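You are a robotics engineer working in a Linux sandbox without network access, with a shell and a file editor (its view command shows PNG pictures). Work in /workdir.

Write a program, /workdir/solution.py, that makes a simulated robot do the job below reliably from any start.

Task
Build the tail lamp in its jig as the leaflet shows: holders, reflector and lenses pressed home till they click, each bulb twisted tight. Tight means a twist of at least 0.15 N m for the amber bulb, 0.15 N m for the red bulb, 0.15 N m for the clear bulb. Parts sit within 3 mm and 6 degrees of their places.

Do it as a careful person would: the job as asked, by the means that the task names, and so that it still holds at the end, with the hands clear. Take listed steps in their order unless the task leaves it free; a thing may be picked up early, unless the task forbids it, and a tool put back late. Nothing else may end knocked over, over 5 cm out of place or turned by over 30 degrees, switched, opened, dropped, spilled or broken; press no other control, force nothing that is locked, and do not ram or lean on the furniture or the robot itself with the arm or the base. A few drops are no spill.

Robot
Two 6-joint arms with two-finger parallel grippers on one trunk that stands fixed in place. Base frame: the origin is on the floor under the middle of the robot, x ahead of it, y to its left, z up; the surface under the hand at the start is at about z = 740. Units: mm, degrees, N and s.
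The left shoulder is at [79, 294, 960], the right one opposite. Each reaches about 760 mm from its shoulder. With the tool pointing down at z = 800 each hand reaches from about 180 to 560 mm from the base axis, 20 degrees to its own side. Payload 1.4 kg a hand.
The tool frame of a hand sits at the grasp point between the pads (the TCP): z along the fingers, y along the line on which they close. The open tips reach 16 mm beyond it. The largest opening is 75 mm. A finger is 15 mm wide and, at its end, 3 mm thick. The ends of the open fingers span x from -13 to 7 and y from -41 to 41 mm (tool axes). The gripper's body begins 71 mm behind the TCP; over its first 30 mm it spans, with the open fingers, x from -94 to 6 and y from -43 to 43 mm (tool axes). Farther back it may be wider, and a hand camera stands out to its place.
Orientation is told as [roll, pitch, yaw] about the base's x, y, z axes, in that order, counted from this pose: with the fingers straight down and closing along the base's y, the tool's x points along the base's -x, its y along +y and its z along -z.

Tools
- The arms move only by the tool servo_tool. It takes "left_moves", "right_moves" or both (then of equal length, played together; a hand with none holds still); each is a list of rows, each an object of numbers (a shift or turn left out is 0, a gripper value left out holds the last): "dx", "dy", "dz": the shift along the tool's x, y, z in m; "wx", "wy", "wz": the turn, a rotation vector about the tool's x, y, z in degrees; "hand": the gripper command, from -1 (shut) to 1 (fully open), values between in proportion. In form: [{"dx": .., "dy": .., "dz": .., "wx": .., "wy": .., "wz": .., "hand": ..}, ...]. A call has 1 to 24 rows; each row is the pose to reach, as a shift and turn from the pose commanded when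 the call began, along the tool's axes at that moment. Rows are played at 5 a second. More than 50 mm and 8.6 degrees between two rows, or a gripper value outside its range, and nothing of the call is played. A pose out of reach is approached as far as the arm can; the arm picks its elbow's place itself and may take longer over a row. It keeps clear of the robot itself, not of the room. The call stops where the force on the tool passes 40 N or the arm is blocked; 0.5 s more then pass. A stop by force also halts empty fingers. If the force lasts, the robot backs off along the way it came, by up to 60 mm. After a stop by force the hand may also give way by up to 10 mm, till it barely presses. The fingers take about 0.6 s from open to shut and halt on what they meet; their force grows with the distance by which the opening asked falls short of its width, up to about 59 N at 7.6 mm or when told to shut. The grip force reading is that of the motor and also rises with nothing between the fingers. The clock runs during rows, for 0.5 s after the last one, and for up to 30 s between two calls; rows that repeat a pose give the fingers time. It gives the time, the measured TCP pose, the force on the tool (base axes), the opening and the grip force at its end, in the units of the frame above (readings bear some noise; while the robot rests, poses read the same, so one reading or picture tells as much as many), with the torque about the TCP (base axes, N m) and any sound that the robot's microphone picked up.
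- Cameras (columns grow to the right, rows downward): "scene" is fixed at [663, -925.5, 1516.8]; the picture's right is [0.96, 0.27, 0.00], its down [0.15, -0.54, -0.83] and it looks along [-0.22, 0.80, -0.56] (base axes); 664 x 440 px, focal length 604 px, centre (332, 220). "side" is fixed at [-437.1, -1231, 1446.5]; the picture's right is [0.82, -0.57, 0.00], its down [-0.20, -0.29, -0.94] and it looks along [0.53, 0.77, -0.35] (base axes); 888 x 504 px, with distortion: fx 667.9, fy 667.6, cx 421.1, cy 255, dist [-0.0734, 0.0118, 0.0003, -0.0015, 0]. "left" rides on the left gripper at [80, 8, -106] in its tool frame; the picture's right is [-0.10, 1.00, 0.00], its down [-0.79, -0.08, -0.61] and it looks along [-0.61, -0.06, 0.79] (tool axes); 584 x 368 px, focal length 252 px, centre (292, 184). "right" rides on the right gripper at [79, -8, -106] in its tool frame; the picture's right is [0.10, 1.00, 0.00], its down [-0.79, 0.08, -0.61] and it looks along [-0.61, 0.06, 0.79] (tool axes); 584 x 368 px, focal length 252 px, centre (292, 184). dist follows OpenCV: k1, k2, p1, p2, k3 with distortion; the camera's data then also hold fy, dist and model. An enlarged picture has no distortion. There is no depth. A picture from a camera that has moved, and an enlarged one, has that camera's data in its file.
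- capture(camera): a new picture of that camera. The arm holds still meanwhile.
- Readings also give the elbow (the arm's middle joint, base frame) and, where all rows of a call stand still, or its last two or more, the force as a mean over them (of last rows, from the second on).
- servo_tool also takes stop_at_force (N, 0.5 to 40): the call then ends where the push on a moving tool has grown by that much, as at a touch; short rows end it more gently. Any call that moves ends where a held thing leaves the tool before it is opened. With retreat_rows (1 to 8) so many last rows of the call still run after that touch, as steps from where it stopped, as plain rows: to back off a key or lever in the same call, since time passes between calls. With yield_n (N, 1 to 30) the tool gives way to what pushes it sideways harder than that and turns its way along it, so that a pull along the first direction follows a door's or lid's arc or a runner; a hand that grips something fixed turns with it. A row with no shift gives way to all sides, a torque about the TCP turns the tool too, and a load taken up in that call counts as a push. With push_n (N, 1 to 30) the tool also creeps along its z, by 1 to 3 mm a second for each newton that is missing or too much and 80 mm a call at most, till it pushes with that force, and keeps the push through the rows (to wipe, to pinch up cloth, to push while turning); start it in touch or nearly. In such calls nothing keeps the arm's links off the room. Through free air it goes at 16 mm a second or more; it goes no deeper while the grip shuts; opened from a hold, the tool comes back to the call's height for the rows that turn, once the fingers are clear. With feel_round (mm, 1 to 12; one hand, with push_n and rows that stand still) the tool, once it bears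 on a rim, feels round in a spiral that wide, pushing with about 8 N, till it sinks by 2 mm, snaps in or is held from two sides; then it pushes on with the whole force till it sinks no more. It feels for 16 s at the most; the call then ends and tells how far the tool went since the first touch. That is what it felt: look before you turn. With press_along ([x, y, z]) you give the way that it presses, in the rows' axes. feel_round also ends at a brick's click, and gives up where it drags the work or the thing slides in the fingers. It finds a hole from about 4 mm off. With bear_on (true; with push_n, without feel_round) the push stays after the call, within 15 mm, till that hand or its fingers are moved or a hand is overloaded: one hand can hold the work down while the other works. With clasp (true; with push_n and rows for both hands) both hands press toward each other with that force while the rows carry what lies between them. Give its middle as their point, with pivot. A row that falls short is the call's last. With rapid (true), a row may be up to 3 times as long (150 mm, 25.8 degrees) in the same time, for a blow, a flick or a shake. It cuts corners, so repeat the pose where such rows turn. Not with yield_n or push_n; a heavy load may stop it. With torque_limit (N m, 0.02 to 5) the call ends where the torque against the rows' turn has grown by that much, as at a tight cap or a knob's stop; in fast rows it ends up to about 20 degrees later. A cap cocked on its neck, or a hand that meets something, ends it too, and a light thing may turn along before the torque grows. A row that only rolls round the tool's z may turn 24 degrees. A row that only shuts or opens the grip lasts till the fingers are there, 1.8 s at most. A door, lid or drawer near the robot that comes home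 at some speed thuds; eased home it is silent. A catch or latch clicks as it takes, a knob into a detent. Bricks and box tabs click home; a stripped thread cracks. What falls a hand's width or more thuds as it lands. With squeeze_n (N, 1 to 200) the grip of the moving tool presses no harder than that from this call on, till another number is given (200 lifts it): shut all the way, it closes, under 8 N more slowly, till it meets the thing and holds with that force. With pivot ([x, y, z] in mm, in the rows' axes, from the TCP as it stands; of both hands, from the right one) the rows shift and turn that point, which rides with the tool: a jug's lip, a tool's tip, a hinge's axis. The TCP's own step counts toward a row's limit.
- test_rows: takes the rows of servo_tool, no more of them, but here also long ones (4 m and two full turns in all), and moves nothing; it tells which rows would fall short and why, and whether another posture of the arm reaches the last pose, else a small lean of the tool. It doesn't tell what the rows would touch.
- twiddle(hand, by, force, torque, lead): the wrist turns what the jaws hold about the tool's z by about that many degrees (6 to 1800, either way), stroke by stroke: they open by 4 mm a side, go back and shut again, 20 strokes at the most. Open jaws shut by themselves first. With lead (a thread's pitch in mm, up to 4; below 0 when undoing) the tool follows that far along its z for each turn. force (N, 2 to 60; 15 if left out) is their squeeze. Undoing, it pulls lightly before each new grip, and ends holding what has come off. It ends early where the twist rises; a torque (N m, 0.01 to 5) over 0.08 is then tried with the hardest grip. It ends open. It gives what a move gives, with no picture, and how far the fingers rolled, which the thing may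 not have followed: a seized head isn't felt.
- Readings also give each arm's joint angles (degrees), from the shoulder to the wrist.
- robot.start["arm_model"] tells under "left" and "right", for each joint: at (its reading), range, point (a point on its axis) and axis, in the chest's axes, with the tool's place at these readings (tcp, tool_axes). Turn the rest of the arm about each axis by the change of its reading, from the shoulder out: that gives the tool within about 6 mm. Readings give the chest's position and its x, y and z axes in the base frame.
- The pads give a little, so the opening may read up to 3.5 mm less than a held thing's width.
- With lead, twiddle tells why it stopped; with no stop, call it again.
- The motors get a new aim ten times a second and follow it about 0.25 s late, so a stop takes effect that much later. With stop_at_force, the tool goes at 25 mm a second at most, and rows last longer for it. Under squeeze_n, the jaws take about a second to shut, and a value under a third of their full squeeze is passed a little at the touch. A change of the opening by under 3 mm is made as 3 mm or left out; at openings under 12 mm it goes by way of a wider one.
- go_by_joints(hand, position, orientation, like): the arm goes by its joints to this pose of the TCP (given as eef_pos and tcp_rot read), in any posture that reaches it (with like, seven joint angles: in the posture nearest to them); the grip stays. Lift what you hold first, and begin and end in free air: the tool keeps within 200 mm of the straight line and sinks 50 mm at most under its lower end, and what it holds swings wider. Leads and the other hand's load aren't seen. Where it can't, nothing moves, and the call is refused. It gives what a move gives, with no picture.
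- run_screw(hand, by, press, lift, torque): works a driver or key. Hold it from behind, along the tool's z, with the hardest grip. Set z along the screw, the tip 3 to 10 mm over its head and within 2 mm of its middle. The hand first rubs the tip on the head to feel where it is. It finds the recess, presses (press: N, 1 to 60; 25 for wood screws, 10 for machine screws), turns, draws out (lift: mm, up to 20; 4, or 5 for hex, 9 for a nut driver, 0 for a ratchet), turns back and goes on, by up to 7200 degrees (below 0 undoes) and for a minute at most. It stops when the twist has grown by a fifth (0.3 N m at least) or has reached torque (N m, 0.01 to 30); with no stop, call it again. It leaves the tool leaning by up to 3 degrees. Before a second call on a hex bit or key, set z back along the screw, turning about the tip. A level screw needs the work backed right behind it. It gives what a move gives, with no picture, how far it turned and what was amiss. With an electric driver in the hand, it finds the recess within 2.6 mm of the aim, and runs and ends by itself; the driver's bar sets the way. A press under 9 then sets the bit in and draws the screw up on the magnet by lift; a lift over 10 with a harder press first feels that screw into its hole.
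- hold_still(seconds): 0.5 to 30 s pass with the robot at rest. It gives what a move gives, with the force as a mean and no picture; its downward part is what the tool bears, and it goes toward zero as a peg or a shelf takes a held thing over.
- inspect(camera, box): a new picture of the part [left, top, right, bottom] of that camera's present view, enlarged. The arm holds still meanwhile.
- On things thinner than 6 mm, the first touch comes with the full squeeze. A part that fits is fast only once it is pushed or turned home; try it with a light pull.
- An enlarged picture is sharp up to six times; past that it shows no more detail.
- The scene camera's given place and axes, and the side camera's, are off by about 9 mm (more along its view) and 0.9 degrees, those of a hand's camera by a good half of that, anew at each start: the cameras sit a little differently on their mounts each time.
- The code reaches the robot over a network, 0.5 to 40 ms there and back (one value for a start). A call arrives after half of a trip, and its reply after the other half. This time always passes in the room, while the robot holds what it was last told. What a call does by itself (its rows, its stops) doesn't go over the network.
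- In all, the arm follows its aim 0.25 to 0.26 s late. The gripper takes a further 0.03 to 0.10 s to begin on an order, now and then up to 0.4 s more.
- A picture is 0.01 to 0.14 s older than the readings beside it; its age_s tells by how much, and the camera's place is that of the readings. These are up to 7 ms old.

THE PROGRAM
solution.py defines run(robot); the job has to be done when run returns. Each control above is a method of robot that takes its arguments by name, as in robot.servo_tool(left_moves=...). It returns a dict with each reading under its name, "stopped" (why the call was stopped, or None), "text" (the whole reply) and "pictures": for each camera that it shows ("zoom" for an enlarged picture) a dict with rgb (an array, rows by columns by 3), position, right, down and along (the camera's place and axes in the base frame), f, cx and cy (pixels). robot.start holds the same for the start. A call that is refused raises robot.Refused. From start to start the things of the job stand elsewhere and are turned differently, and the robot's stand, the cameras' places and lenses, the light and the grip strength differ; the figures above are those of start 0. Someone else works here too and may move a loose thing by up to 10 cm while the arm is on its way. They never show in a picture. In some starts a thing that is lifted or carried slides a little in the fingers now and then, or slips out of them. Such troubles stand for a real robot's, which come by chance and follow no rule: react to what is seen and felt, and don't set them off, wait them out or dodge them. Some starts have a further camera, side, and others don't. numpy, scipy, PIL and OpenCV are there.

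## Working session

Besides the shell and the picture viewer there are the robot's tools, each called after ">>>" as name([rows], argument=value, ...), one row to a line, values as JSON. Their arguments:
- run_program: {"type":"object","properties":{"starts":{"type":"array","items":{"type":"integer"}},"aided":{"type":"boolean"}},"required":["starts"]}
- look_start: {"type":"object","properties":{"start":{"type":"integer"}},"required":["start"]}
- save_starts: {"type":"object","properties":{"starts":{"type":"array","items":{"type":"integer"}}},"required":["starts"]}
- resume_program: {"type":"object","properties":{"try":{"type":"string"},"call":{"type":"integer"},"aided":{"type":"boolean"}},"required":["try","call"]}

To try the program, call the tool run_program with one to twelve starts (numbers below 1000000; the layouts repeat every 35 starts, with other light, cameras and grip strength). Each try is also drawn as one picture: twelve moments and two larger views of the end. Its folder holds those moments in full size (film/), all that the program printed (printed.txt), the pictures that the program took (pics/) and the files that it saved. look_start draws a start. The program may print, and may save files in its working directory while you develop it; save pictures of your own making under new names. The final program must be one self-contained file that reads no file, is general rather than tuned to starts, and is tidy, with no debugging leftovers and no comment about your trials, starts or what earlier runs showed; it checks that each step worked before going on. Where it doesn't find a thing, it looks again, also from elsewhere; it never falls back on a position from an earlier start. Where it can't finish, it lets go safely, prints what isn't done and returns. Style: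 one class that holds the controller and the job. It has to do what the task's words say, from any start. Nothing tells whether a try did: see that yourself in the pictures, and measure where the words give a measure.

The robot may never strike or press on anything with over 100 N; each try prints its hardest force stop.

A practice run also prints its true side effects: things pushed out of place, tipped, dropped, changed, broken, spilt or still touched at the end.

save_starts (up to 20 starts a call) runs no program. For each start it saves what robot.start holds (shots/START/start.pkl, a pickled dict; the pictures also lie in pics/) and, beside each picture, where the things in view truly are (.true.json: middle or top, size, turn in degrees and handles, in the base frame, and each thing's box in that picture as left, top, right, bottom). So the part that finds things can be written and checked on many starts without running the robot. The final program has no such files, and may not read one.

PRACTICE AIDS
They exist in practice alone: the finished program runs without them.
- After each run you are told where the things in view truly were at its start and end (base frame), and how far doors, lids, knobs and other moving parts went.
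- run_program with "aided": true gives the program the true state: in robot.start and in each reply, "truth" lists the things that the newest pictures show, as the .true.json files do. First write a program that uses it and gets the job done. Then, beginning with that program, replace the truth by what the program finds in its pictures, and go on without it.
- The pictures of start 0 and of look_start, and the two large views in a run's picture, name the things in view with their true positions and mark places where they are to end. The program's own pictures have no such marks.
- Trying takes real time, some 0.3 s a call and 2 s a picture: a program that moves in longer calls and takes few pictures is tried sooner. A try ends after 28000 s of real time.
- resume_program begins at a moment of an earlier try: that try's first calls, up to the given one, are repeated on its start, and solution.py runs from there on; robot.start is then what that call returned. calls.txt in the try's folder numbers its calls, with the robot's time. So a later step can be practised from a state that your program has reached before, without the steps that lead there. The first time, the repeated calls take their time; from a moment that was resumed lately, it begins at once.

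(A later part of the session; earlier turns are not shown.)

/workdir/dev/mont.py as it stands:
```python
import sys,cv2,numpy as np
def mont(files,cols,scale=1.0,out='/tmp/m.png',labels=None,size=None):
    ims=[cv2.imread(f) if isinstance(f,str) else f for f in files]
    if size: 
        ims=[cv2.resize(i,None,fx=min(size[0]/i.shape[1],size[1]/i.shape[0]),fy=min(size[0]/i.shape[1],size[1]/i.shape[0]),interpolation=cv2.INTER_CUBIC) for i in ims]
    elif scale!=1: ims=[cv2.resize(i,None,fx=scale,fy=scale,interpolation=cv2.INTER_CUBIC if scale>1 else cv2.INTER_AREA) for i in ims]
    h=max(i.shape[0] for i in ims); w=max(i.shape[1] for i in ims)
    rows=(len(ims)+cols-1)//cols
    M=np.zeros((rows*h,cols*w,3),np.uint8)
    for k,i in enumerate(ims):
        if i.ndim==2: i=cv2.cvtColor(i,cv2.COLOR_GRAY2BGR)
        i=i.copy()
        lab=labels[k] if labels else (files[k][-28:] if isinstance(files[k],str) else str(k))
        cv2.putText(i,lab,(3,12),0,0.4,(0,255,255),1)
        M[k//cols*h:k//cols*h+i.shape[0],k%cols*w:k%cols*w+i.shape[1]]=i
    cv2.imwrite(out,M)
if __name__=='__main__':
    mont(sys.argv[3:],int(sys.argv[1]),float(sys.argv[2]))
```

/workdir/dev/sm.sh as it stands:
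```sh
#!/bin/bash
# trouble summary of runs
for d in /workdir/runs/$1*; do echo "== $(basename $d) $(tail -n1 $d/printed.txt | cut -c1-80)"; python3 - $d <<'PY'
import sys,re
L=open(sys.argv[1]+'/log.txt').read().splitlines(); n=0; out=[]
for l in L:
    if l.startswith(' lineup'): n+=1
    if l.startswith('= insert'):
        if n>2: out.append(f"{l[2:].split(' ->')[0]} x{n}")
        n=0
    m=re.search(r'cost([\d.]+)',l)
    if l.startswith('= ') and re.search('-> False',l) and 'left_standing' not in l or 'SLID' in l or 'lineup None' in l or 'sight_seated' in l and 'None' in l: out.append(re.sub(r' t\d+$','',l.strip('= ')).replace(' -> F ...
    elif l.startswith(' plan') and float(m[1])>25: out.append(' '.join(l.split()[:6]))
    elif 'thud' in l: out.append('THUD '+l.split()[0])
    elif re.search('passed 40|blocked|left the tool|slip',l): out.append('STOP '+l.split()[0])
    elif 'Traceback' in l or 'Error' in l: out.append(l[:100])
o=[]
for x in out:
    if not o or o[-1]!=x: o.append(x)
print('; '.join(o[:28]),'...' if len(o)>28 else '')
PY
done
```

>>> run_program(starts=[7,11,12,13,14,15,17,18], aided=true)

```text
start 7: the program ran to its end; ended at 745 s after 592 calls; force stops 2, the hardest at 41 N; side effects: none; picture: runs/038_start7/film.png
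truly, at the start (base frame, mm): tail lamp housing middle [324.0, 76.0, 752.0], turned -81.0 degrees; green bulb holder middle [505.0, -62.0, 763.0], turned -93.0 degrees; blue bulb holder middle [608.0, -83.0, 755.0], turned 143.0 degrees; yellow bulb holder middle [415.0, 35.0, 755.0], turned -38.0 degrees; amber bulb middle [288.0, -302.0, 751.0], turned 175.0 degrees; red bulb middle [307.0, -408.0, 751.0], turned -19.0 degrees; clear bulb middle [361.0, -153.0, 751.0], turned 138.0 degrees; red reflector middle [602.0, -202.0, 747.0], turned 29.0 degrees; amber lens middle [605.0, 95.0, 768.0], turned -90.0 degrees; red lens middle [567.0, 228.0, 768.0], turned -155.0 degrees; clear lens middle [416.0, 258.0, 768.0], turned -29.0 degrees; bulb board middle [459.0, -285.0, 751.0], turned -93.0 degrees; orange lead middle [327.0, -555.0, 743.0]; white lead middle [415.0, -555.0, 743.0]; tail lamp leaflet middle [783.0, -108.0, 873.0], turned -82.0 degrees
truly, at the end (base frame, mm): tail lamp housing middle [500.0, 0.0, 760.0], turned -90.0 degrees; green bulb holder middle [500.0, 86.0, 769.0], turned 44.0 degrees; blue bulb holder middle [500.0, 24.0, 769.0], turned 70.0 degrees; yellow bulb holder middle [500.0, -38.0, 769.0], turned -36.0 degrees; amber bulb middle [500.0, 86.0, 792.0], turned 66.0 degrees; red bulb middle [500.0, 24.0, 792.0], turned 0.0 degrees; clear bulb middle [500.0, -38.0, 792.0], turned 126.0 degrees; red reflector middle [500.0, -94.0, 773.0], turned 90.0 degrees; amber lens middle [500.0, 86.0, 795.0], turned -180.0 degrees; red lens middle [500.0, 24.0, 795.0], turned 90.0 degrees; clear lens middle [500.0, -38.0, 795.0], turned -90.0 degrees; bulb board middle [459.0, -285.0, 751.0], turned -93.0 degrees; orange lead middle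 [327.0, -555.0, 743.0]; white lead middle [415.0, -555.0, 743.0]; orange plug middle [306.0, -653.0, 747.0], turned -180.0 degrees; green lead middle [503.0, -555.0, 743.0]
The tail lamp is built.

start 11: the program ran to its end; ended at 616 s after 459 calls; force stops 0; side effects: none; picture: runs/038_start11/film.png
truly, at the start (base frame, mm): tail lamp housing middle [259.0, -28.0, 752.0], turned -92.0 degrees; green bulb holder middle [307.0, -360.0, 765.0], turned 78.0 degrees; blue bulb holder middle [563.0, -151.0, 755.0], turned -151.0 degrees; yellow bulb holder middle [478.0, -190.0, 755.0], turned 107.0 degrees; amber bulb middle [268.0, -236.0, 751.0], turned -103.0 degrees; red bulb middle [346.0, 0.0, 751.0], turned -122.0 degrees; clear bulb middle [373.0, -410.0, 751.0], turned 96.0 degrees; red reflector middle [340.0, -98.0, 747.0], turned -124.0 degrees; amber lens middle [390.0, 285.0, 768.0], turned -163.0 degrees; red lens middle [483.0, 218.0, 768.0], turned -78.0 degrees; clear lens middle [270.0, 290.0, 768.0], turned 160.0 degrees; bulb board middle [401.0, -309.0, 751.0], turned -93.0 degrees; tail lamp leaflet middle [674.0, 111.0, 873.0], turned -87.0 degrees
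truly, at the end (base frame, mm): tail lamp housing middle [450.0, 0.0, 760.0], turned -90.0 degrees; green bulb holder middle [450.0, 86.0, 769.0], turned 26.0 degrees; blue bulb holder middle [450.0, 24.0, 769.0], turned -122.0 degrees; yellow bulb holder middle [450.0, -38.0, 769.0], turned 13.0 degrees; amber bulb middle [450.0, 86.0, 792.0], turned 30.0 degrees; red bulb middle [450.0, 24.0, 793.0], turned 111.0 degrees; clear bulb middle [450.0, -38.0, 792.0], turned -56.0 degrees; red reflector middle [450.0, -94.0, 773.0], turned -90.0 degrees; amber lens middle [450.0, 86.0, 795.0], turned -180.0 degrees; red lens middle [450.0, 24.0, 795.0], turned -180.0 degrees; clear lens middle [450.0, -38.0, 795.0], turned 0.0 degrees; bulb board middle [401.0, -309.0, 751.0], turned -93.0 degrees; orange lead middle [277.0, -555.0, 743.0]; white lead middle [365.0, -555.0, 743.0]; green lead middle [453.0, -555.0, 743.0]; orange plug middle [256.0, -653.0, 747.0], turned -180.0 degrees
The tail lamp is built.

start 12: the program ran to its end; ended at 1180 s after 892 calls; force stops 57, the hardest at 70 N; side effects: none; picture: runs/038_start12/film.png
truly, at the start (base frame, mm): tail lamp housing middle [541.0, 90.0, 752.0], turned 92.0 degrees; green bulb holder middle [321.0, -140.0, 755.0], turned 179.0 degrees; blue bulb holder middle [260.0, -117.0, 755.0], turned -31.0 degrees; yellow bulb holder middle [214.0, -243.0, 755.0], turned 88.0 degrees; amber bulb middle [430.0, -402.0, 751.0], turned -118.0 degrees; red bulb middle [278.0, -360.0, 751.0], turned -64.0 degrees; clear bulb middle [517.0, -177.0, 751.0], turned 119.0 degrees; red reflector middle [317.0, -64.0, 747.0], turned -171.0 degrees; amber lens middle [334.0, 351.0, 768.0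], turned 124.0 degrees; red lens middle [505.0, 282.0, 768.0], turned 93.0 degrees; clear lens middle [299.0, 64.0, 768.0], turned 61.0 degrees; bulb board middle [354.0, -244.0, 751.0], turned -86.0 degrees; tail lamp leaflet middle [715.0, 15.0, 873.0], turned -86.0 degrees
truly, at the end (base frame, mm): tail lamp housing middle [449.0, -1.0, 760.0], turned -90.0 degrees; green bulb holder middle [449.0, 85.0, 769.0], turned -15.0 degrees; blue bulb holder middle [449.0, 23.0, 769.0], turned -172.0 degrees; yellow bulb holder middle [204.0, -237.0, 755.0], turned 84.0 degrees; amber bulb middle [430.0, -402.0, 751.0], turned -118.0 degrees; red bulb middle [278.0, -360.0, 751.0], turned -64.0 degrees; clear bulb middle [517.0, -177.0, 751.0], turned 119.0 degrees; red reflector middle [317.0, -64.0, 747.0], turned -171.0 degrees; amber lens middle [334.0, 351.0, 768.0], turned 124.0 degrees; red lens middle [505.0, 282.0, 768.0], turned 93.0 degrees; clear lens middle [299.0, 64.0, 768.0], turned 61.0 degrees; bulb board middle [354.0, -244.0, 751.0], turned -86.0 degrees; orange lead middle [277.0, -555.0, 743.0]; white lead middle [365.0, -555.0, 743.0]; green lead middle [453.0, -555.0, 743.0]; orange plug middle [256.0, -653.0, 747.0], turned -180.0 degrees
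Not done: yellow holder, amber bulb, red bulb, clear bulb, reflector, amber lens, red lens, clear lens

start 13: the program ran to its end; ended at 826 s after 615 calls; force stops 0; side effects: none; picture: runs/038_start13/film.png
truly, at the start (base frame, mm): tail lamp housing middle [391.0, 165.0, 752.0], turned 118.0 degrees; green bulb holder middle [524.0, 82.0, 763.0], turned 42.0 degrees; blue bulb holder middle [648.0, -144.0, 755.0], turned -26.0 degrees; yellow bulb holder middle [593.0, -34.0, 763.0], turned 14.0 degrees; amber bulb middle [358.0, -209.0, 751.0], turned 163.0 degrees; red bulb middle [458.0, -197.0, 761.0], turned -38.0 degrees; clear bulb middle [573.0, -76.0, 751.0], turned 10.0 degrees; red reflector middle [369.0, -18.0, 747.0], turned 113.0 degrees; amber lens middle [530.0, 340.0, 768.0], turned -151.0 degrees; red lens middle [732.0, 329.0, 768.0], turned 60.0 degrees; clear lens middle [509.0, 486.0, 768.0], turned 45.0 degrees; orange lead middle [377.0, -455.0, 743.0]; orange plug middle [356.0, -553.0, 747.0], turned -180.0 degrees; orange plug middle [398.0, -553.0, 747.0], turned 180.0 degrees; white lead middle [465.0, -455.0, 743.0]; white plug middle [486.0, -553.0, 747.0], turned 180.0 degrees
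truly, at the end (base frame, mm): tail lamp housing middle [550.0, 101.0, 760.0], turned -90.0 degrees; green bulb holder middle [550.0, 187.0, 769.0], turned 41.0 degrees; blue bulb holder middle [550.0, 125.0, 769.0], turned -15.0 degrees; yellow bulb holder middle [550.0, 63.0, 769.0], turned -31.0 degrees; amber bulb middle [550.0, 187.0, 792.0], turned -175.0 degrees; red bulb middle [550.0, 125.0, 792.0], turned 111.0 degrees; clear bulb middle [550.0, 63.0, 792.0], turned -149.0 degrees; red reflector middle [550.0, 7.0, 773.0], turned 90.0 degrees; amber lens middle [550.0, 187.0, 795.0], turned 0.0 degrees; red lens middle [550.0, 125.0, 795.0], turned -90.0 degrees; clear lens middle [550.0, 63.0, 795.0], turned -90.0 degrees; orange lead middle [377.0, -455.0, 743.0]; bulb board middle [469.0, -203.0, 751.0], turned -81.0 degrees; white lead middle [465.0, -455.0, 743.0]; orange plug middle [356.0, -553.0, 747.0], turned -180.0 degrees; orange plug middle [398.0, -553.0, 747.0], turned 180.0 degrees
The tail lamp is built.

start 14: the program ran to its end; ended at 654 s after 493 calls; force stops 0; side effects: none; picture: runs/038_start14/film.png
truly, at the start (base frame, mm): tail lamp housing middle [350.0, 50.0, 752.0], turned 114.0 degrees; green bulb holder middle [646.0, -118.0, 755.0], turned 17.0 degrees; blue bulb holder middle [414.0, -124.0, 755.0], turned 98.0 degrees; yellow bulb holder middle [449.0, -250.0, 765.0], turned -45.0 degrees; amber bulb middle [311.0, -136.0, 751.0], turned 141.0 degrees; red bulb middle [333.0, -332.0, 751.0], turned 152.0 degrees; clear bulb middle [587.0, 62.0, 751.0], turned 126.0 degrees; red reflector middle [302.0, -189.0, 747.0], turned -81.0 degrees; amber lens middle [440.0, 309.0, 768.0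], turned 96.0 degrees; red lens middle [564.0, 257.0, 768.0], turned -94.0 degrees; clear lens middle [321.0, 281.0, 768.0], turned -8.0 degrees; orange lead middle [327.0, -505.0, 743.0]; white lead middle [416.0, -505.0, 743.0]; orange plug middle [306.0, -603.0, 747.0], turned -180.0 degrees; orange plug middle [348.0, -603.0, 747.0], turned -180.0 degrees; white plug middle [394.0, -603.0, 747.0], turned -180.0 degrees
truly, at the end (base frame, mm): tail lamp housing middle [500.0, 50.0, 760.0], turned -90.0 degrees; green bulb holder middle [500.0, 136.0, 769.0], turned 32.0 degrees; blue bulb holder middle [500.0, 74.0, 769.0], turned 73.0 degrees; yellow bulb holder middle [500.0, 12.0, 769.0], turned -63.0 degrees; amber bulb middle [500.0, 136.0, 792.0], turned 81.0 degrees; red bulb middle [500.0, 74.0, 792.0], turned 82.0 degrees; clear bulb middle [500.0, 12.0, 792.0], turned 129.0 degrees; red reflector middle [500.0, -44.0, 773.0], turned 90.0 degrees; amber lens middle [500.0, 136.0, 795.0], turned 0.0 degrees; red lens middle [500.0, 74.0, 795.0], turned -180.0 degrees; clear lens middle [500.0, 12.0, 795.0], turned -179.0 degrees; orange lead middle [327.0, -505.0, 743.0]; bulb board middle [444.0, -246.0, 751.0], turned -90.0 degrees; white lead middle [416.0, -505.0, 743.0]; orange plug middle [306.0, -603.0, 747.0], turned -180.0 degrees; orange plug middle [348.0, -603.0, 747.0], turned -180.0 degrees
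The tail lamp is built.

start 15: the program ran to its end; ended at 676 s after 511 calls; force stops 0; side effects: none; picture: runs/038_start15/film.png
truly, at the start (base frame, mm): tail lamp housing middle [304.0, 192.0, 752.0], turned 112.0 degrees; green bulb holder middle [545.0, 2.0, 755.0], turned -34.0 degrees; blue bulb holder middle [402.0, -157.0, 765.0], turned -139.0 degrees; yellow bulb holder middle [488.0, -269.0, 755.0], turned -178.0 degrees; amber bulb middle [268.0, -90.0, 751.0], turned 56.0 degrees; red bulb middle [428.0, 30.0, 759.0], turned 149.0 degrees; clear bulb middle [335.0, -31.0, 751.0], turned 172.0 degrees; red reflector middle [554.0, 91.0, 747.0], turned 87.0 degrees; amber lens middle [402.0, 470.0, 768.0], turned 146.0 degrees; red lens middle [549.0, 178.0, 768.0], turned -66.0 degrees; clear lens middle [280.0, 413.0, 768.0], turned -54.0 degrees; orange lead middle [277.0, -455.0, 743.0]; white lead middle [366.0, -455.0, 743.0]; orange plug middle [298.0, -553.0, 747.0], turned -180.0 degrees; green lead middle [454.0, -455.0, 743.0]; white plug middle [344.0, -553.0, 747.0], turned -180.0 degrees
truly, at the end (base frame, mm): tail lamp housing middle [449.0, 100.0, 760.0], turned -90.0 degrees; green bulb holder middle [449.0, 186.0, 769.0], turned -68.0 degrees; blue bulb holder middle [449.0, 124.0, 769.0], turned 167.0 degrees; yellow bulb holder middle [449.0, 62.0, 769.0], turned -173.0 degrees; amber bulb middle [450.0, 186.0, 793.0], turned 12.0 degrees; red bulb middle [449.0, 124.0, 792.0], turned 77.0 degrees; clear bulb middle [449.0, 62.0, 793.0], turned 71.0 degrees; red reflector middle [450.0, 6.0, 773.0], turned 90.0 degrees; amber lens middle [449.0, 186.0, 795.0], turned 90.0 degrees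; red lens middle [449.0, 124.0, 795.0], turned -180.0 degrees; clear lens middle [450.0, 62.0, 795.0], turned -91.0 degrees; orange lead middle [277.0, -455.0, 743.0]; white lead middle [366.0, -455.0, 743.0]; orange plug middle [256.0, -553.0, 747.0], turned -180.0 degrees; orange plug middle [298.0, -553.0, 747.0], turned -180.0 degrees; green lead middle [454.0, -455.0, 743.0]
The tail lamp is built.

start 17: the program ran to its end; ended at 734 s after 549 calls; force stops 2, the hardest at 40 N; side effects: none; picture: runs/038_start17/film.png
truly, at the start (base frame, mm): tail lamp housing middle [354.0, 38.0, 752.0], turned -86.0 degrees; green bulb holder middle [400.0, -171.0, 755.0], turned 169.0 degrees; blue bulb holder middle [306.0, -379.0, 755.0], turned -123.0 degrees; yellow bulb holder middle [516.0, -68.0, 763.0], turned -42.0 degrees; amber bulb middle [561.0, -181.0, 754.0], turned 58.0 degrees; red bulb middle [310.0, -227.0, 751.0], turned 121.0 degrees; clear bulb middle [459.0, -254.0, 755.0], turned 120.0 degrees; red reflector middle [484.0, -447.0, 747.0], turned 151.0 degrees; amber lens middle [547.0, 307.0, 768.0], turned -54.0 degrees; red lens middle [529.0, 208.0, 768.0], turned -29.0 degrees; clear lens middle [445.0, 286.0, 768.0], turned -2.0 degrees; bulb board middle [443.0, -327.0, 751.0], turned -91.0 degrees
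truly, at the end (base frame, mm): tail lamp housing middle [500.0, -51.0, 760.0], turned -90.0 degrees; green bulb holder middle [500.0, 35.0, 769.0], turned -102.0 degrees; blue bulb holder middle [500.0, -27.0, 769.0], turned 179.0 degrees; yellow bulb holder middle [500.0, -89.0, 769.0], turned -105.0 degrees; amber bulb middle [500.0, 35.0, 792.0], turned -37.0 degrees; red bulb middle [500.0, -27.0, 793.0], turned 60.0 degrees; clear bulb middle [500.0, -89.0, 793.0], turned 107.0 degrees; red reflector middle [500.0, -145.0, 773.0], turned -90.0 degrees; amber lens middle [500.0, 35.0, 795.0], turned -180.0 degrees; red lens middle [500.0, -27.0, 795.0], turned -90.0 degrees; clear lens middle [500.0, -89.0, 795.0], turned 0.0 degrees; bulb board middle [443.0, -327.0, 751.0], turned -91.0 degrees; orange lead middle [327.0, -605.0, 743.0]; white lead middle [415.0, -605.0, 743.0]; green lead middle [503.0, -605.0, 743.0]
The tail lamp is built.

start 18: the program ran to its end; ended at 843 s after 623 calls; force stops 0; side effects: none; picture: runs/038_start18/film.png
truly, at the start (base frame, mm): tail lamp housing middle [247.0, 259.0, 752.0], turned 89.0 degrees; green bulb holder middle [400.0, -234.0, 756.0], turned 0.0 degrees; blue bulb holder middle [266.0, -25.0, 755.0], turned -7.0 degrees; yellow bulb holder middle [407.0, -36.0, 756.0], turned 146.0 degrees; amber bulb middle [499.0, -34.0, 751.0], turned -85.0 degrees; red bulb middle [457.0, -262.0, 751.0], turned -175.0 degrees; clear bulb middle [553.0, -81.0, 751.0], turned 37.0 degrees; red reflector middle [333.0, 101.0, 747.0], turned 101.0 degrees; amber lens middle [577.0, 247.0, 768.0], turned -165.0 degrees; red lens middle [445.0, 376.0, 768.0], turned 141.0 degrees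; clear lens middle [341.0, 268.0, 768.0], turned 127.0 degrees; orange lead middle [277.0, -405.0, 743.0]; white lead middle [365.0, -405.0, 743.0]; orange plug middle [298.0, -503.0, 747.0], turned -180.0 degrees; orange plug middle [256.0, -503.0, 747.0], turned -180.0 degrees; white plug middle [344.0, -503.0, 747.0], turned -180.0 degrees
truly, at the end (base frame, mm): tail lamp housing middle [449.0, 151.0, 760.0], turned -90.0 degrees; green bulb holder middle [449.0, 237.0, 769.0], turned 163.0 degrees; blue bulb holder middle [449.0, 175.0, 769.0], turned -25.0 degrees; yellow bulb holder middle [449.0, 113.0, 769.0], turned 74.0 degrees; amber bulb middle [449.0, 237.0, 792.0], turned 163.0 degrees; red bulb middle [449.0, 175.0, 792.0], turned 99.0 degrees; clear bulb middle [449.0, 112.0, 792.0], turned 87.0 degrees; red reflector middle [449.0, 57.0, 773.0], turned 89.0 degrees; amber lens middle [449.0, 237.0, 795.0], turned 1.0 degrees; red lens middle [449.0, 175.0, 795.0], turned 0.0 degrees; clear lens middle [449.0, 113.0, 795.0], turned 1.0 degrees; orange lead middle [277.0, -405.0, 743.0]; white lead middle [365.0, -405.0, 743.0]; orange plug middle [256.0, -503.0, 747.0], turned -180.0 degrees; orange plug middle [298.0, -503.0, 747.0], turned -180.0 degrees; white plug middle [344.0, -503.0, 747.0], turned -180.0 degrees
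The tail lamp is built.
```

```bash
cd /workdir; dev/sm.sh 038; grep -n "yellow holder" runs/038_start12/log.txt | head -20 | cut -c1-200
```

```text
== 038_start11 The tail lamp is built.
STOP #370; pick amber lens! #370 
== 038_start12 Not done: yellow holder, amber bulb, red bulb, clear bulb, reflector, amber lens
pick green holder! #125; plan green holder left lean78 cost25.9; plan green holder left lean78 cost25.7; pick green holder! #136; plan green holder left lean90 cost28.6; plan green holder left lean84 cost28.4; SLID green holder [  5.   -0.3   5.   -0.4 -19.   -1.3] #151; plan yellow holder right lean120 cost37.6; plan yellow holder right lean120 cost36.9; pick yellow holder! #229; plan yellow holder right lean120 cost39.8; plan yellow holder right lean120 cost39.9; pick yellow holder! #240; plan yellow holder right lean120 cost42.9; plan yellow holder right lean120 cost42.8; pick yellow holder! #251; plan yellow holder right lean120 cost45.8; pick yellow holder! #262; plan yellow holder right lean114 cost48.2; plan yellow holder right lean120 cost48.8; pick yellow holder! #273; plan yellow holder right lean114 cost50.2; plan yellow holder right lean114 cost51.0; pick yellow holder! #284; plan yellow holder right lean114 cost52.3; plan yellow holder right lean114 cost53.2; pick yellow holder! #295; plan yellow holder right lean114 cost55.1 ...
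== 038_start13 The tail lamp is built.
insert yellow holder x3; plan amber bulb right lean-54 cost38.4; plan amber bulb right lean60 cost32.0; pick amber bulb! #238; plan amber bulb right lean66 cost32.3; SLID amber bulb [-1.   1.9 -0.2 20.5 -7.2 10.2] #254; plan red bulb right lean-48 cost32.5; SLID clear bulb [ 0.7 -0.4  0.9  0.  -1.5 12.6] #372; insert reflector x4; insert clear lens x3 
== 038_start14 The tail lamp is built.
plan yellow holder right lean-102 cost33.7; plan amber bulb right lean-60 cost39.3; plan red bulb right lean-84 cost25.8; plan clear bulb right lean42 cost26.2 
== 038_start15 The tail lamp is built.
plan red bulb left lean84 cost31.9; insert green holder x4; plan amber bulb left lean84 cost36.2; insert clear bulb! #336; install clear bulb! #336 
== 038_start17 The tail lamp is built.
plan amber bulb right lean-96 cost47.0; pick amber bulb! #90; plan amber bulb right lean-96 cost47.0; SLID amber bulb [ -6.2   0.3   0.5   0.3 -17.4   2.8] #117; pick housing! #132; SLID clear bulb [  1.3   0.4  -2.3  -0.4 -22.   -3.4] #355 
== 038_start18 The tail lamp is built.
pick housing! #72; plan yellow holder right lean102 cost37.2; plan yellow holder left lean-108 cost35.2; SLID yellow holder [-8.6  1.3  1.1 -0.5  0.2 -2.1] #182; plan yellow holder left lean-102 cost35.1; plan yellow holder left lean-102 cost35.2; plan yellow holder left lean-60 cost34.7; plan amber bulb right lean-96 cost44.5; insert red bulb! #350; install red bulb! #350; insert clear bulb! #432; install clear bulb! #432; insert reflector x3 
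== 038_start7 The tail lamp is built.
plan red bulb right lean-60 cost31.4; insert clear bulb! #334; install clear bulb! #334; SLID reflector [-4.5 -0.6  2.6 -0.6 15.4 -0.5] #440; insert reflector x7; insert reflector! #458; install reflector! #458 
70: accept yellow holder True q0.72 at[ 213.9 -244.5  751.8] tilt101 err[-0.1 -1.5 -3.2] ttilt102 #64
285:= left_standing yellow holder -> False #218 t284
286: plan yellow holder right lean120 cost37.6 final=False skew0 to[ 248.5 -112.6  761.6]
288: accept yellow holder True q0.62 at[ 212.4 -245.3  756.1] tilt101 err[-1.6 -2.3  1.1] ttilt102 #221
289:= locate yellow holder -> True #221 t288
290: plan yellow holder right lean120 cost36.9 final=False skew0 to[ 248.5 -112.6  761.6]
292: refit yellow holder q0.80 found0.89 col0.90 n258 d[-0.4  0.2  0.7] rot[ 0.1 -0.6 -0.1] #224 true[214.0, -243.0, 755.0] tilt102 mine[ 212.  -245.2  756.8]
299:= pick yellow holder -> False #229 t298
300: plan yellow holder right lean120 cost39.8 final=False skew0 to[ 248.5 -112.6  761.6]
302: accept yellow holder True q0.84 at[ 211.4 -244.6  756.4] tilt99 err[-2.6 -2.6  1.4] ttilt102 #232
303:= locate yellow holder -> True #232 t300
304: plan yellow holder right lean120 cost39.9 final=False skew0 to[ 248.5 -112.6  761.6]
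306: refit yellow holder q0.80 found0.90 col0.89 n258 d[0.4 0.4 0.6] rot[ 0.7 -0.6  0. ] #235 true[214.0, -242.0, 755.0] tilt102 mine[ 211.8 -244.2  757. ]
313:= pick yellow holder -> False #240 t310
314: plan yellow holder right lean120 cost42.9 final=False skew0 to[ 248.5 -112.6  761.6]
316: accept yellow holder True q0.64 at[ 211.6 -244.2  756.3] tilt101 err[-1.4 -3.2  1.3] ttilt102 #243
317:= locate yellow holder -> True #243 t312
318: plan yellow holder right lean120 cost42.8 final=False skew0 to[ 248.5 -112.6  761.6]
320: refit yellow holder q0.78 found0.88 col0.89 n258 d[0.2 0.2 0.8] rot[ 0.5 -0.6  0. ] #246 true[213.0, -241.0, 755.0] tilt102 mine[ 211.8 -244.   757. ]
327:= pick yellow holder -> False #251 t322
```

```bash
cd /workdir; sed -n '285,330p' runs/038_start12/log.txt | cut -c1-260; grep -c "passed 40" runs/038_start12/log.txt;  sed -n '1,200p' runs/038_start12/log.txt | grep -n "pick green" ; python3 dev/mont.py 3 1 runs/038_start12/ov/{224,235,246}.png
```

```text
= left_standing yellow holder -> False #218 t284
 plan yellow holder right lean120 cost37.6 final=False skew0 to[ 248.5 -112.6  761.6]
  #220 t288 r11  at[ 228.8 -236.   835.4] F[ 0.7  1.  -0.3] M0.0 w74.8 g0 
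 accept yellow holder True q0.62 at[ 212.4 -245.3  756.1] tilt101 err[-1.6 -2.3  1.1] ttilt102 #221
= locate yellow holder -> True #221 t288
 plan yellow holder right lean120 cost36.9 final=False skew0 to[ 248.5 -112.6  761.6]
  #223 t291 r6  at[ 204.1 -244.9  821.4] F[-0.1  0.  -0.9] M0.04 w74.8 g0 
 refit yellow holder q0.80 found0.89 col0.90 n258 d[-0.4  0.2  0.7] rot[ 0.1 -0.6 -0.1] #224 true[214.0, -243.0, 755.0] tilt102 mine[ 212.  -245.2  756.8]
  #225 t293 r4 stop12 at[ 205.1 -244.8  792.9] F[-0.4 -0.3  1.2] M0.03 w36.8 g0 
  #226 t295 r7 stop10 at[ 205.1 -244.8  763. ] F[-1.  -0.4  0.2] M-0.01 w36.8 g0 
 lower left0.0 None
  #227 t296 r1 sque50.0 at[ 204.9 -244.8  762.7] F[ 2.8 -0.4  3. ] M0.03 w30.2 g45 
  #228 t296 r1 sque200 at[ 204.6 -244.8  762.6] F[0.5 0.4 0.2] M0.02 w36.2 g0 
  #229 t298 r3  at[ 205.3 -244.6  823.1] F[ 0.1 -0.4 -1.1] M0.01 w36.2 g0 
= pick yellow holder -> False #229 t298
 plan yellow holder right lean120 cost39.8 final=False skew0 to[ 248.5 -112.6  761.6]
  #231 t300 r6  at[ 229.9 -235.7  842.3] F[ 0.1 -0.5  0.1] M-0.03 w75.0 g0 
 accept yellow holder True q0.84 at[ 211.4 -244.6  756.4] tilt99 err[-2.6 -2.6  1.4] ttilt102 #232
= locate yellow holder -> True #232 t300
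 plan yellow holder right lean120 cost39.9 final=False skew0 to[ 248.5 -112.6  761.6]
  #234 t303 r6  at[ 203.2 -244.2  821. ] F[0.  0.5 1.4] M0.02 w75.0 g0 
 refit yellow holder q0.80 found0.90 col0.89 n258 d[0.4 0.4 0.6] rot[ 0.7 -0.6  0. ] #235 true[214.0, -242.0, 755.0] tilt102 mine[ 211.8 -244.2  757. ]
  #236 t305 r3 stop12 at[ 203.  -244.4  793.4] F[0.  0.2 0.9] M0.04 w37.0 g0 
  #237 t307 r7 stop10 at[ 203.1 -244.3  763.3] F[-0.5  0.   0.7] M-0.03 w37.0 g0 
 lower left0.3 None
  #238 t308 r1 sque50.0 at[ 202.8 -244.2  763.1] F[3.5 0.4 5. ] M0.01 w30.2 g45 
  #239 t308 r1 sque200 at[ 202.6 -244.   762.9] F[ 0.  -0.4  0.9] M0.01 w36.2 g0 
  #240 t310 r3  at[ 205.1 -244.   821.9] F[ 0.1 -0.7 -1.1] M0.02 w36.2 g0 
= pick yellow holder -> False #240 t310
 plan yellow holder right lean120 cost42.9 final=False skew0 to[ 248.5 -112.6  761.6]
  #242 t312 r6  at[ 228.4 -235.8  841.7] F[ 0.8 -0.6 -0.2] M-0.04 w75.0 g0 
 accept yellow holder True q0.64 at[ 211.6 -244.2  756.3] tilt101 err[-1.4 -3.2  1.3] ttilt102 #243
= locate yellow holder -> True #243 t312
 plan yellow holder right lean120 cost42.8 final=False skew0 to[ 248.5 -112.6  761.6]
  #245 t315 r6  at[ 202.6 -243.2  820.9] F[-0.9  0.5 -0.1] M0.01 w75.0 g0 
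 refit yellow holder q0.78 found0.88 col0.89 n258 d[0.2 0.2 0.8] rot[ 0.5 -0.6  0. ] #246 true[213.0, -241.0, 755.0] tilt102 mine[ 211.8 -244.   757. ]
  #247 t317 r3 stop12 at[ 202.9 -244.2  793.8] F[-1.6 -0.2 -0.7] M0.0 w37.0 g0 
  #248 t319 r7 stop10 at[ 203.3 -244.2  764.3] F[0.6 0.3 1.4] M-0.02 w37.0 g0 
 lower left1.3 None
  #249 t320 r1 sque50.0 at[ 202.5 -244.   763.8] F[0.2 0.1 1.3] M-0.04 w30.2 g46 
  #250 t321 r1 sque200 at[ 203.1 -243.6  763.9] F[ 0.7 -1.   0.4] M0.01 w36.2 g0 
  #251 t322 r3  at[ 206.6 -243.2  823. ] F[-0.4  0.3  0.3] M0.02 w36.2 g0 
= pick yellow holder -> False #251 t322
 plan yellow holder right lean120 cost45.8 final=False skew0 to[ 248.5 -112.6  761.6]
  #253 t324 r6  at[ 228.7 -235.2  842.9] F[-0.3 -0.6 -0.7] M-0.02 w75.0 g0 
 accept yellow holder True q0.66 at[ 210.7 -244.1  756.1] tilt101 err[-2.3 -3.1  1.1] ttilt102 #254
0
157:= pick green holder -> False #125 t164
172:= pick green holder -> False #136 t177
186:= pick green holder -> True #146 t190
```

View /tmp/m.png

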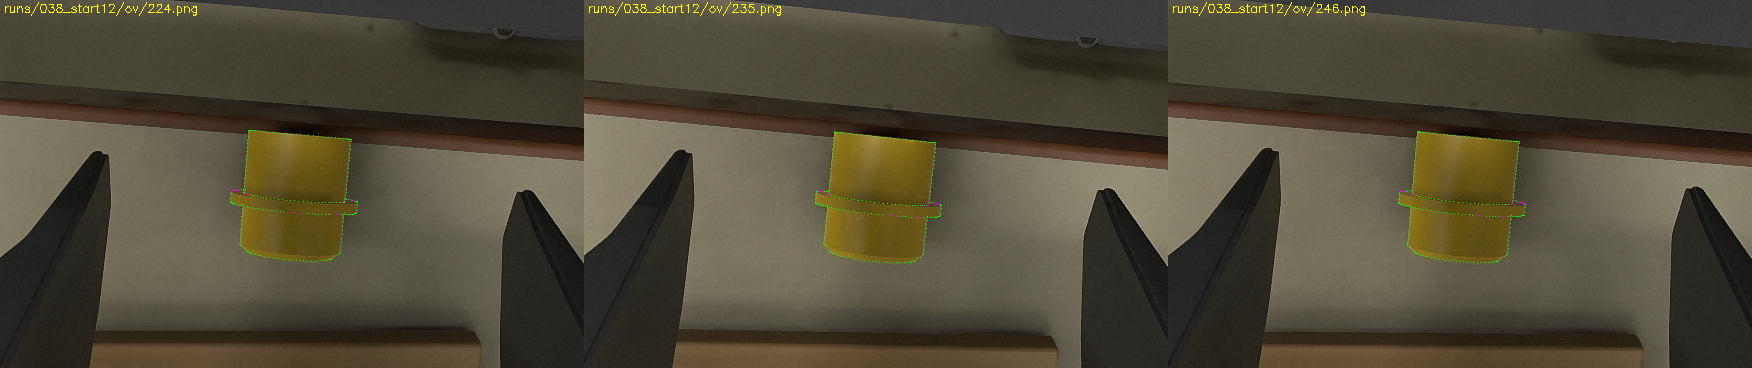

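```bash
cd /workdir; grep -h "stopped" runs/038_start*/log.txt | sed 's/.*stopped in row [0-9]*//' | sed 's/[0-9.]\+/N/g' | cut -c1-110 | sort | uniq -c; grep -n -B4 -A3 "force on the tool" runs/038_start12/log.txt | grep -v "FORCE$" | head -40 | cut -c1-250; grep -B6 -A2 "force on the tool" runs/038_start7/log.txt runs/038_start17/log.txt | cut -c16-250
```

```text
     43  (left hand): FORCE
      1  (left hand): the held thing left the tool; the commanded pose is now the measured one
     16  (left hand): the torque grew by the amount asked; the commanded pose is now the measured one
     41  (right hand): FORCE
     56  (right hand): the force on the tool passed its limit at N N (the readings are from after the stop) (hand on t
      5  (right hand): the force on the tool passed its limit at N N (the readings are from after the stop); the comma
      5  (right hand): the torque grew by the amount asked; the commanded pose is now the measured one
413-  #319 t400 r6  at[ 224.9 -230.6  841.1] F[-0.3 -1.2 -0.9] M-0.01 w75.0 g0 
414- accept yellow holder True q0.81 at[ 208.2 -240.4  756.7] tilt100 err[-1.8 -2.4  1.7] ttilt102 #320
415-= locate yellow holder -> True #320 t400
416- plan yellow holder right lean114 cost59.5 final=False skew-24 to[ 248.3 -111.7  761.7]
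417:  #322 t405 r18  at[ 183.8 -242.5  867.7] F[2.1 0.1 3.2] M0.04 w75.0 g0 stops so far: 1, the hardest at 48 N | stopped in row 17 (right hand): the force on the tool passed its limit at 48 N (the readings are from after the stop) (hand on the robo
418-  #324 t407 r6  at[ 200.  -240.2  824.2] F[0.4 0.4 0.8] M-0.01 w75.0 g0 stops so far: 1, the hardest at 48 N
419- refit yellow holder q0.75 found0.81 col0.92 n259 d[ 1.1  1.  -1.3] rot[ 0.2  0.  -0. ] #325 true[210.0, -238.0, 755.0] tilt102 mine[ 209.3 -239.4  755.3]
420-  #326 t409 r4 stop12 at[ 199.8 -238.4  791.1] F[-0.8  1.2  1.7] M0.02 w61.0 g0 stops so far: 1, the hardest at 48 N
--
435-  #335 t422 r11  at[ 225.7 -233.3  840.3] F[1.1 1.1 0.6] M0.04 w75.0 g0 stops so far: 1, the hardest at 48 N
436- accept yellow holder True q0.93 at[ 206.2 -240.8  756. ] tilt102 err[-1.8 -2.8  1. ] ttilt103 #336
437-= locate yellow holder -> True #336 t422
438- plan yellow holder right lean114 cost59.9 final=False skew-24 to[ 248.3 -111.7  761.7]
439:  #338 t427 r18  at[ 180.5 -240.8  868.8] F[ 1.3 -0.9  6.1] M0.06 w75.0 g0 stops so far: 2, the hardest at 55 N | stopped in row 17 (right hand): the force on the tool passed its limit at 55 N (the readings are from after the stop) (hand on the r
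440-  #340 t429 r6  at[ 199.  -239.6  823.4] F[-0.6 -1.   0.3] M-0.02 w75.0 g0 stops so far: 2, the hardest at 55 N
441- refit yellow holder q0.76 found0.80 col0.95 n259 d[ 1.3  0.9 -1.1] rot[-0.5  1.  -0.1] #341 true[208.0, -238.0, 755.0] tilt103 mine[ 207.5 -239.9  754.9]
442-  #342 t431 r4 stop12 at[ 197.5 -238.2  789.8] F[ 0.7 -0.1  1.3] M0.0 w61.0 g0 stops so far: 2, the hardest at 55 N
--
450-  #348 t442 r18  at[ 222.2 -234.3  838.4] F[-0.1  0.9  0.2] M-0.03 w74.5 g0 stops so far: 2, the hardest at 55 N
451- accept yellow holder True q0.90 at[ 205.3 -242.4  755.5] tilt104 err[-1.7 -3.4  0.5] ttilt105 #349
452-= locate yellow holder -> True #349 t442
453- plan yellow holder right lean114 cost58.2 final=False skew0 to[ 248.3 -111.7  761.7]
454:  #351 t446 r16  at[ 186.1 -240.9  859.3] F[-0.2  1.3  0.1] M-0.02 w74.5 g0 stops so far: 3, the hardest at 55 N | stopped in row 15 (right hand): the force on the tool passed its limit at 40 N (the readings are from after the stop); the commande
455-  #353 t448 r6  at[ 191.5 -241.1  824.9] F[0.1 1.  0.8] M-0.02 w74.5 g0 stops so far: 3, the hardest at 55 N
456- refit yellow holder q0.65 found0.77 col0.85 n260 d[0.6 1.1 0.3] rot[-0.   2.2  0. ] #354 true[207.0, -239.0, 755.0] tilt105 mine[ 205.9 -241.3  755.8]
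457-  #355 t450 r4 stop12 at[ 197.5 -239.1  791.5] F[ 0.5 -1.3  1.3] M0.01 w36.5 g0 stops so far: 3, the hardest at 55 N
--
534-  #424 t491 r5  at[ 221.7 -231.8  839.3] F[-0.3  0.2 -0.2] M0.01 w75.0 g0 stops so far: 3, the hardest at 55 N
535- accept yellow holder True q0.93 at[ 204.9 -241.9  755.5] tilt105 err[-2.1 -2.9  0.5] ttilt106 #425
536-= locate yellow holder -> True #425 t491
537- plan yellow holder right lean114 cost69.3 final=False skew0 to[ 248.3 -111.7  761.7]
538:  #427 t496 r16  at[ 182.4 -242.1  862.6] F[-0.1 -0.4  0. ] M-0.03 w75.0 g0 stops so far: 4, the hardest at 55 N | stopped in row 15 (right hand): the force on the tool passed its limit at 40 N (the readings are from after the stop) (hand on the 
539-  #429 t498 r6  at[ 190.3 -240.4  823.5] F[-0.7 -0.1  0. ] M0.04 w75.0 g0 stops so far: 4, the hardest at 55 N
540- refit yellow holder q0.30 found0.62 col0.49 n260 d[0.5 0.5 0.2] rot[-0.3  0.2  0.1] #430 true[207.0, -239.0, 755.0] tilt106 mine[ 205.4 -241.4  755.7]
541-  #431 t500 r4 stop12 at[ 195.9 -239.3  790.8] F[-0.7  0.9  1. ] M0.01 w37.0 g0 stops so far: 4, the hardest at 55 N
--
563-  #448 t525 r13  at[ 220.4 -230.4  839.7] F[-0.3 -0.5 -0.1] M0.0 w75.0 g0 stops so far: 4, the hardest at 55 N
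564- accept yellow holder True q0.89 at[ 201.7 -240.5  755.9] tilt109 err[-2.3 -3.5  0.9] ttilt110 #449
565-= locate yellow holder -> True #449 t525
566- plan yellow holder right lean114 cost78.4 final=False skew-12 to[ 248.3 -111.7  761.7]
/log.txt-  #428 t546 r2  at[497.9 -94.4 787.2] F[-1.6 -2.  12.6] M0.0 w45.0 g55 
/log.txt-  #429 t547 r2  at[497.6 -95.3 785.4] F[-0.4 -1.7 16.4] M0.07 w45.0 g55 
/log.txt-  #430 t548 r2  at[496.8 -95.3 783.9] F[ 1.1 -2.8 22.7] M0.09 w44.6 g55 
/log.txt-  #431 t549 r2  at[496.4 -95.5 782.7] F[-2.3 -2.6 25.6] M0.03 w44.6 g55 
/log.txt-  #432 t550 r2  at[494.1 -96.3 779.2] F[-1.9 -3.2 27.4] M0.09 w44.6 g55 
/log.txt-  #433 t551 r2  at[492.9 -97.2 775.6] F[-2.9 -3.  31.6] M0.05 w44.6 g55 
/log.txt:  #434 t552 r2  at[497.3 -94.4 784.5] F[ 1.3 -0.7 16.5] M0.04 w44.6 g55 stops so far: 1, the hardest at 41 N | stopped in row 2 (right hand): the force on the tool passed its limit at 41 N (the readings are from after the stop
/log.txt-  #435 t554 r2 stop12 at[497.7 -94.9 787.9] F[ 1.8 -0.3  2. ] M0.0 w44.6 g55 stops so far: 1, the hardest at 41 N
/log.txt-  #436 t554 r2 stop12 at[496.6 -98.3 791.5] F[-0.1  0.2 -0.9] M0.02 w44.6 g55 stops so far: 1, the hardest at 41 N

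/log.txt-  #447 t565 r2  at[495.9 -92.5 787.2] F[ 1.5  0.1 15.4] M0.0 w44.6 g55 stops so far: 1, the hardest at 41 N
/log.txt-  #448 t566 r2  at[495.2 -91.9 786.4] F[ 1.5  0.4 20.7] M-0.01 w44.6 g55 stops so far: 1, the hardest at 41 N
/log.txt-  #449 t567 r2  at[495.3 -92.5 785.4] F[-2.4 -0.8 21.4] M0.04 w44.6 g54 stops so far: 1, the hardest at 41 N
/log.txt-  #450 t568 r2  at[493.3 -93.2 783.5] F[-1.2 -0.8 26.5] M0.01 w44.6 g56 stops so far: 1, the hardest at 41 N
/log.txt-  #451 t569 r2  at[492.2 -93.5 780.5] F[-1.9 -1.6 27.5] M0.03 w44.6 g54 stops so far: 1, the hardest at 41 N
/log.txt-  #452 t570 r2  at[491.1 -93.7 777.5] F[-2.6 -2.3 33. ] M0.01 w44.6 g55 stops so far: 1, the hardest at 41 N
/log.txt:  #453 t571 r2  at[496.3 -93.1 786.3] F[ 0.3 -0.8 14.9] M-0.01 w45.0 g55 stops so far: 2, the hardest at 41 N | stopped in row 2 (right hand): the force on the tool passed its limit at 40 N (the readings are from after the sto
/log.txt-  #454 t572 r2 stop12 at[497.  -93.9 788.5] F[-1.7  0.6  4.8] M-0.04 w45.0 g55 stops so far: 2, the hardest at 41 N
/log.txt-  #455 t573 r2 stop12 at[494.7 -94.5 790.5] F[-0.7 -1.5 -0.3] M-0.03 w45.0 g55 stops so far: 2, the hardest at 41 N

7/log.txt-  #88 t125 r24  at[ 568.1 -187.5  816.6] F[-2.8 -2.  -0.1] M0.01 w75.0 g0 
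7/log.txt-  #89 t127 r11  at[ 573.2 -186.5  808.7] F[-18.2  -3.8  -2.9] M0.02 w75.0 g0 
7/log.txt- refit amber bulb q0.08 found0.23 col0.36 n162 d[1.9 3.2 0.4] rot[1.5 0.  0.2] #90 true[561.0, -181.0, 754.0] tilt99 mine[ 567.3 -179.9  746.9]
7/log.txt-= pick amber bulb -> False #90 t127
7/log.txt- plan amber bulb right lean-96 cost47.0 final=False skew-13 to[291.4 -43.5 759.9]
7/log.txt-  #92 t134 r24  at[ 512.7 -193.1  858. ] F[-2.2 -1.  -0.4] M0.0 w75.0 g0 
7/log.txt:  #93 t138 r18  at[ 562.  -181.3  821. ] F[2.5 0.3 0.2] M0.03 w75.0 g0 stops so far: 1, the hardest at 40 N | stopped in row 18 (right hand): the force on the tool passed its limit at 40 N (the readings are from after the sto
7/log.txt-  #95 t143 r24  at[ 561.2 -182.7  842.6] F[-3.7 -0.1 -0.1] M-0.03 w75.0 g0 stops so far: 1, the hardest at 40 N
7/log.txt-  #96 t146 r8  at[ 562.  -182.5  840.9] F[-3.9 -0.3 -0.4] M0.02 w75.0 g0 stops so far: 1, the hardest at 40 N
7/log.txt- accept amber bulb True q0.63 at[ 573.3 -179.5  748.6] tilt82 err[12.3  1.5 -5.4] ttilt99 #97
7/log.txt-= locate amber bulb -> True #97 t146
7/log.txt- plan amber bulb right lean-90 cost11.0 final=False skew0 to[291.8 -42.9 760.2]
7/log.txt:  #99 t149 r11  at[ 567.9 -185.5  794.5] F[-0.8  0.  -1.5] M-0.02 w75.0 g0 stops so far: 2, the hardest at 40 N | stopped in row 11 (right hand): the force on the tool passed its limit at 40 N (the readings are from after the
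7/log.txt-  #101 t154 r24  at[ 583.  -183.1  822.3] F[-2.9 -1.1  0.2] M0.03 w75.0 g0 stops so far: 2, the hardest at 40 N
7/log.txt-  #102 t156 r6  at[ 582.7 -182.8  822.5] F[-1.9 -1.1  0. ] M0.01 w75.0 g0 stops so far: 2, the hardest at 40 N
```

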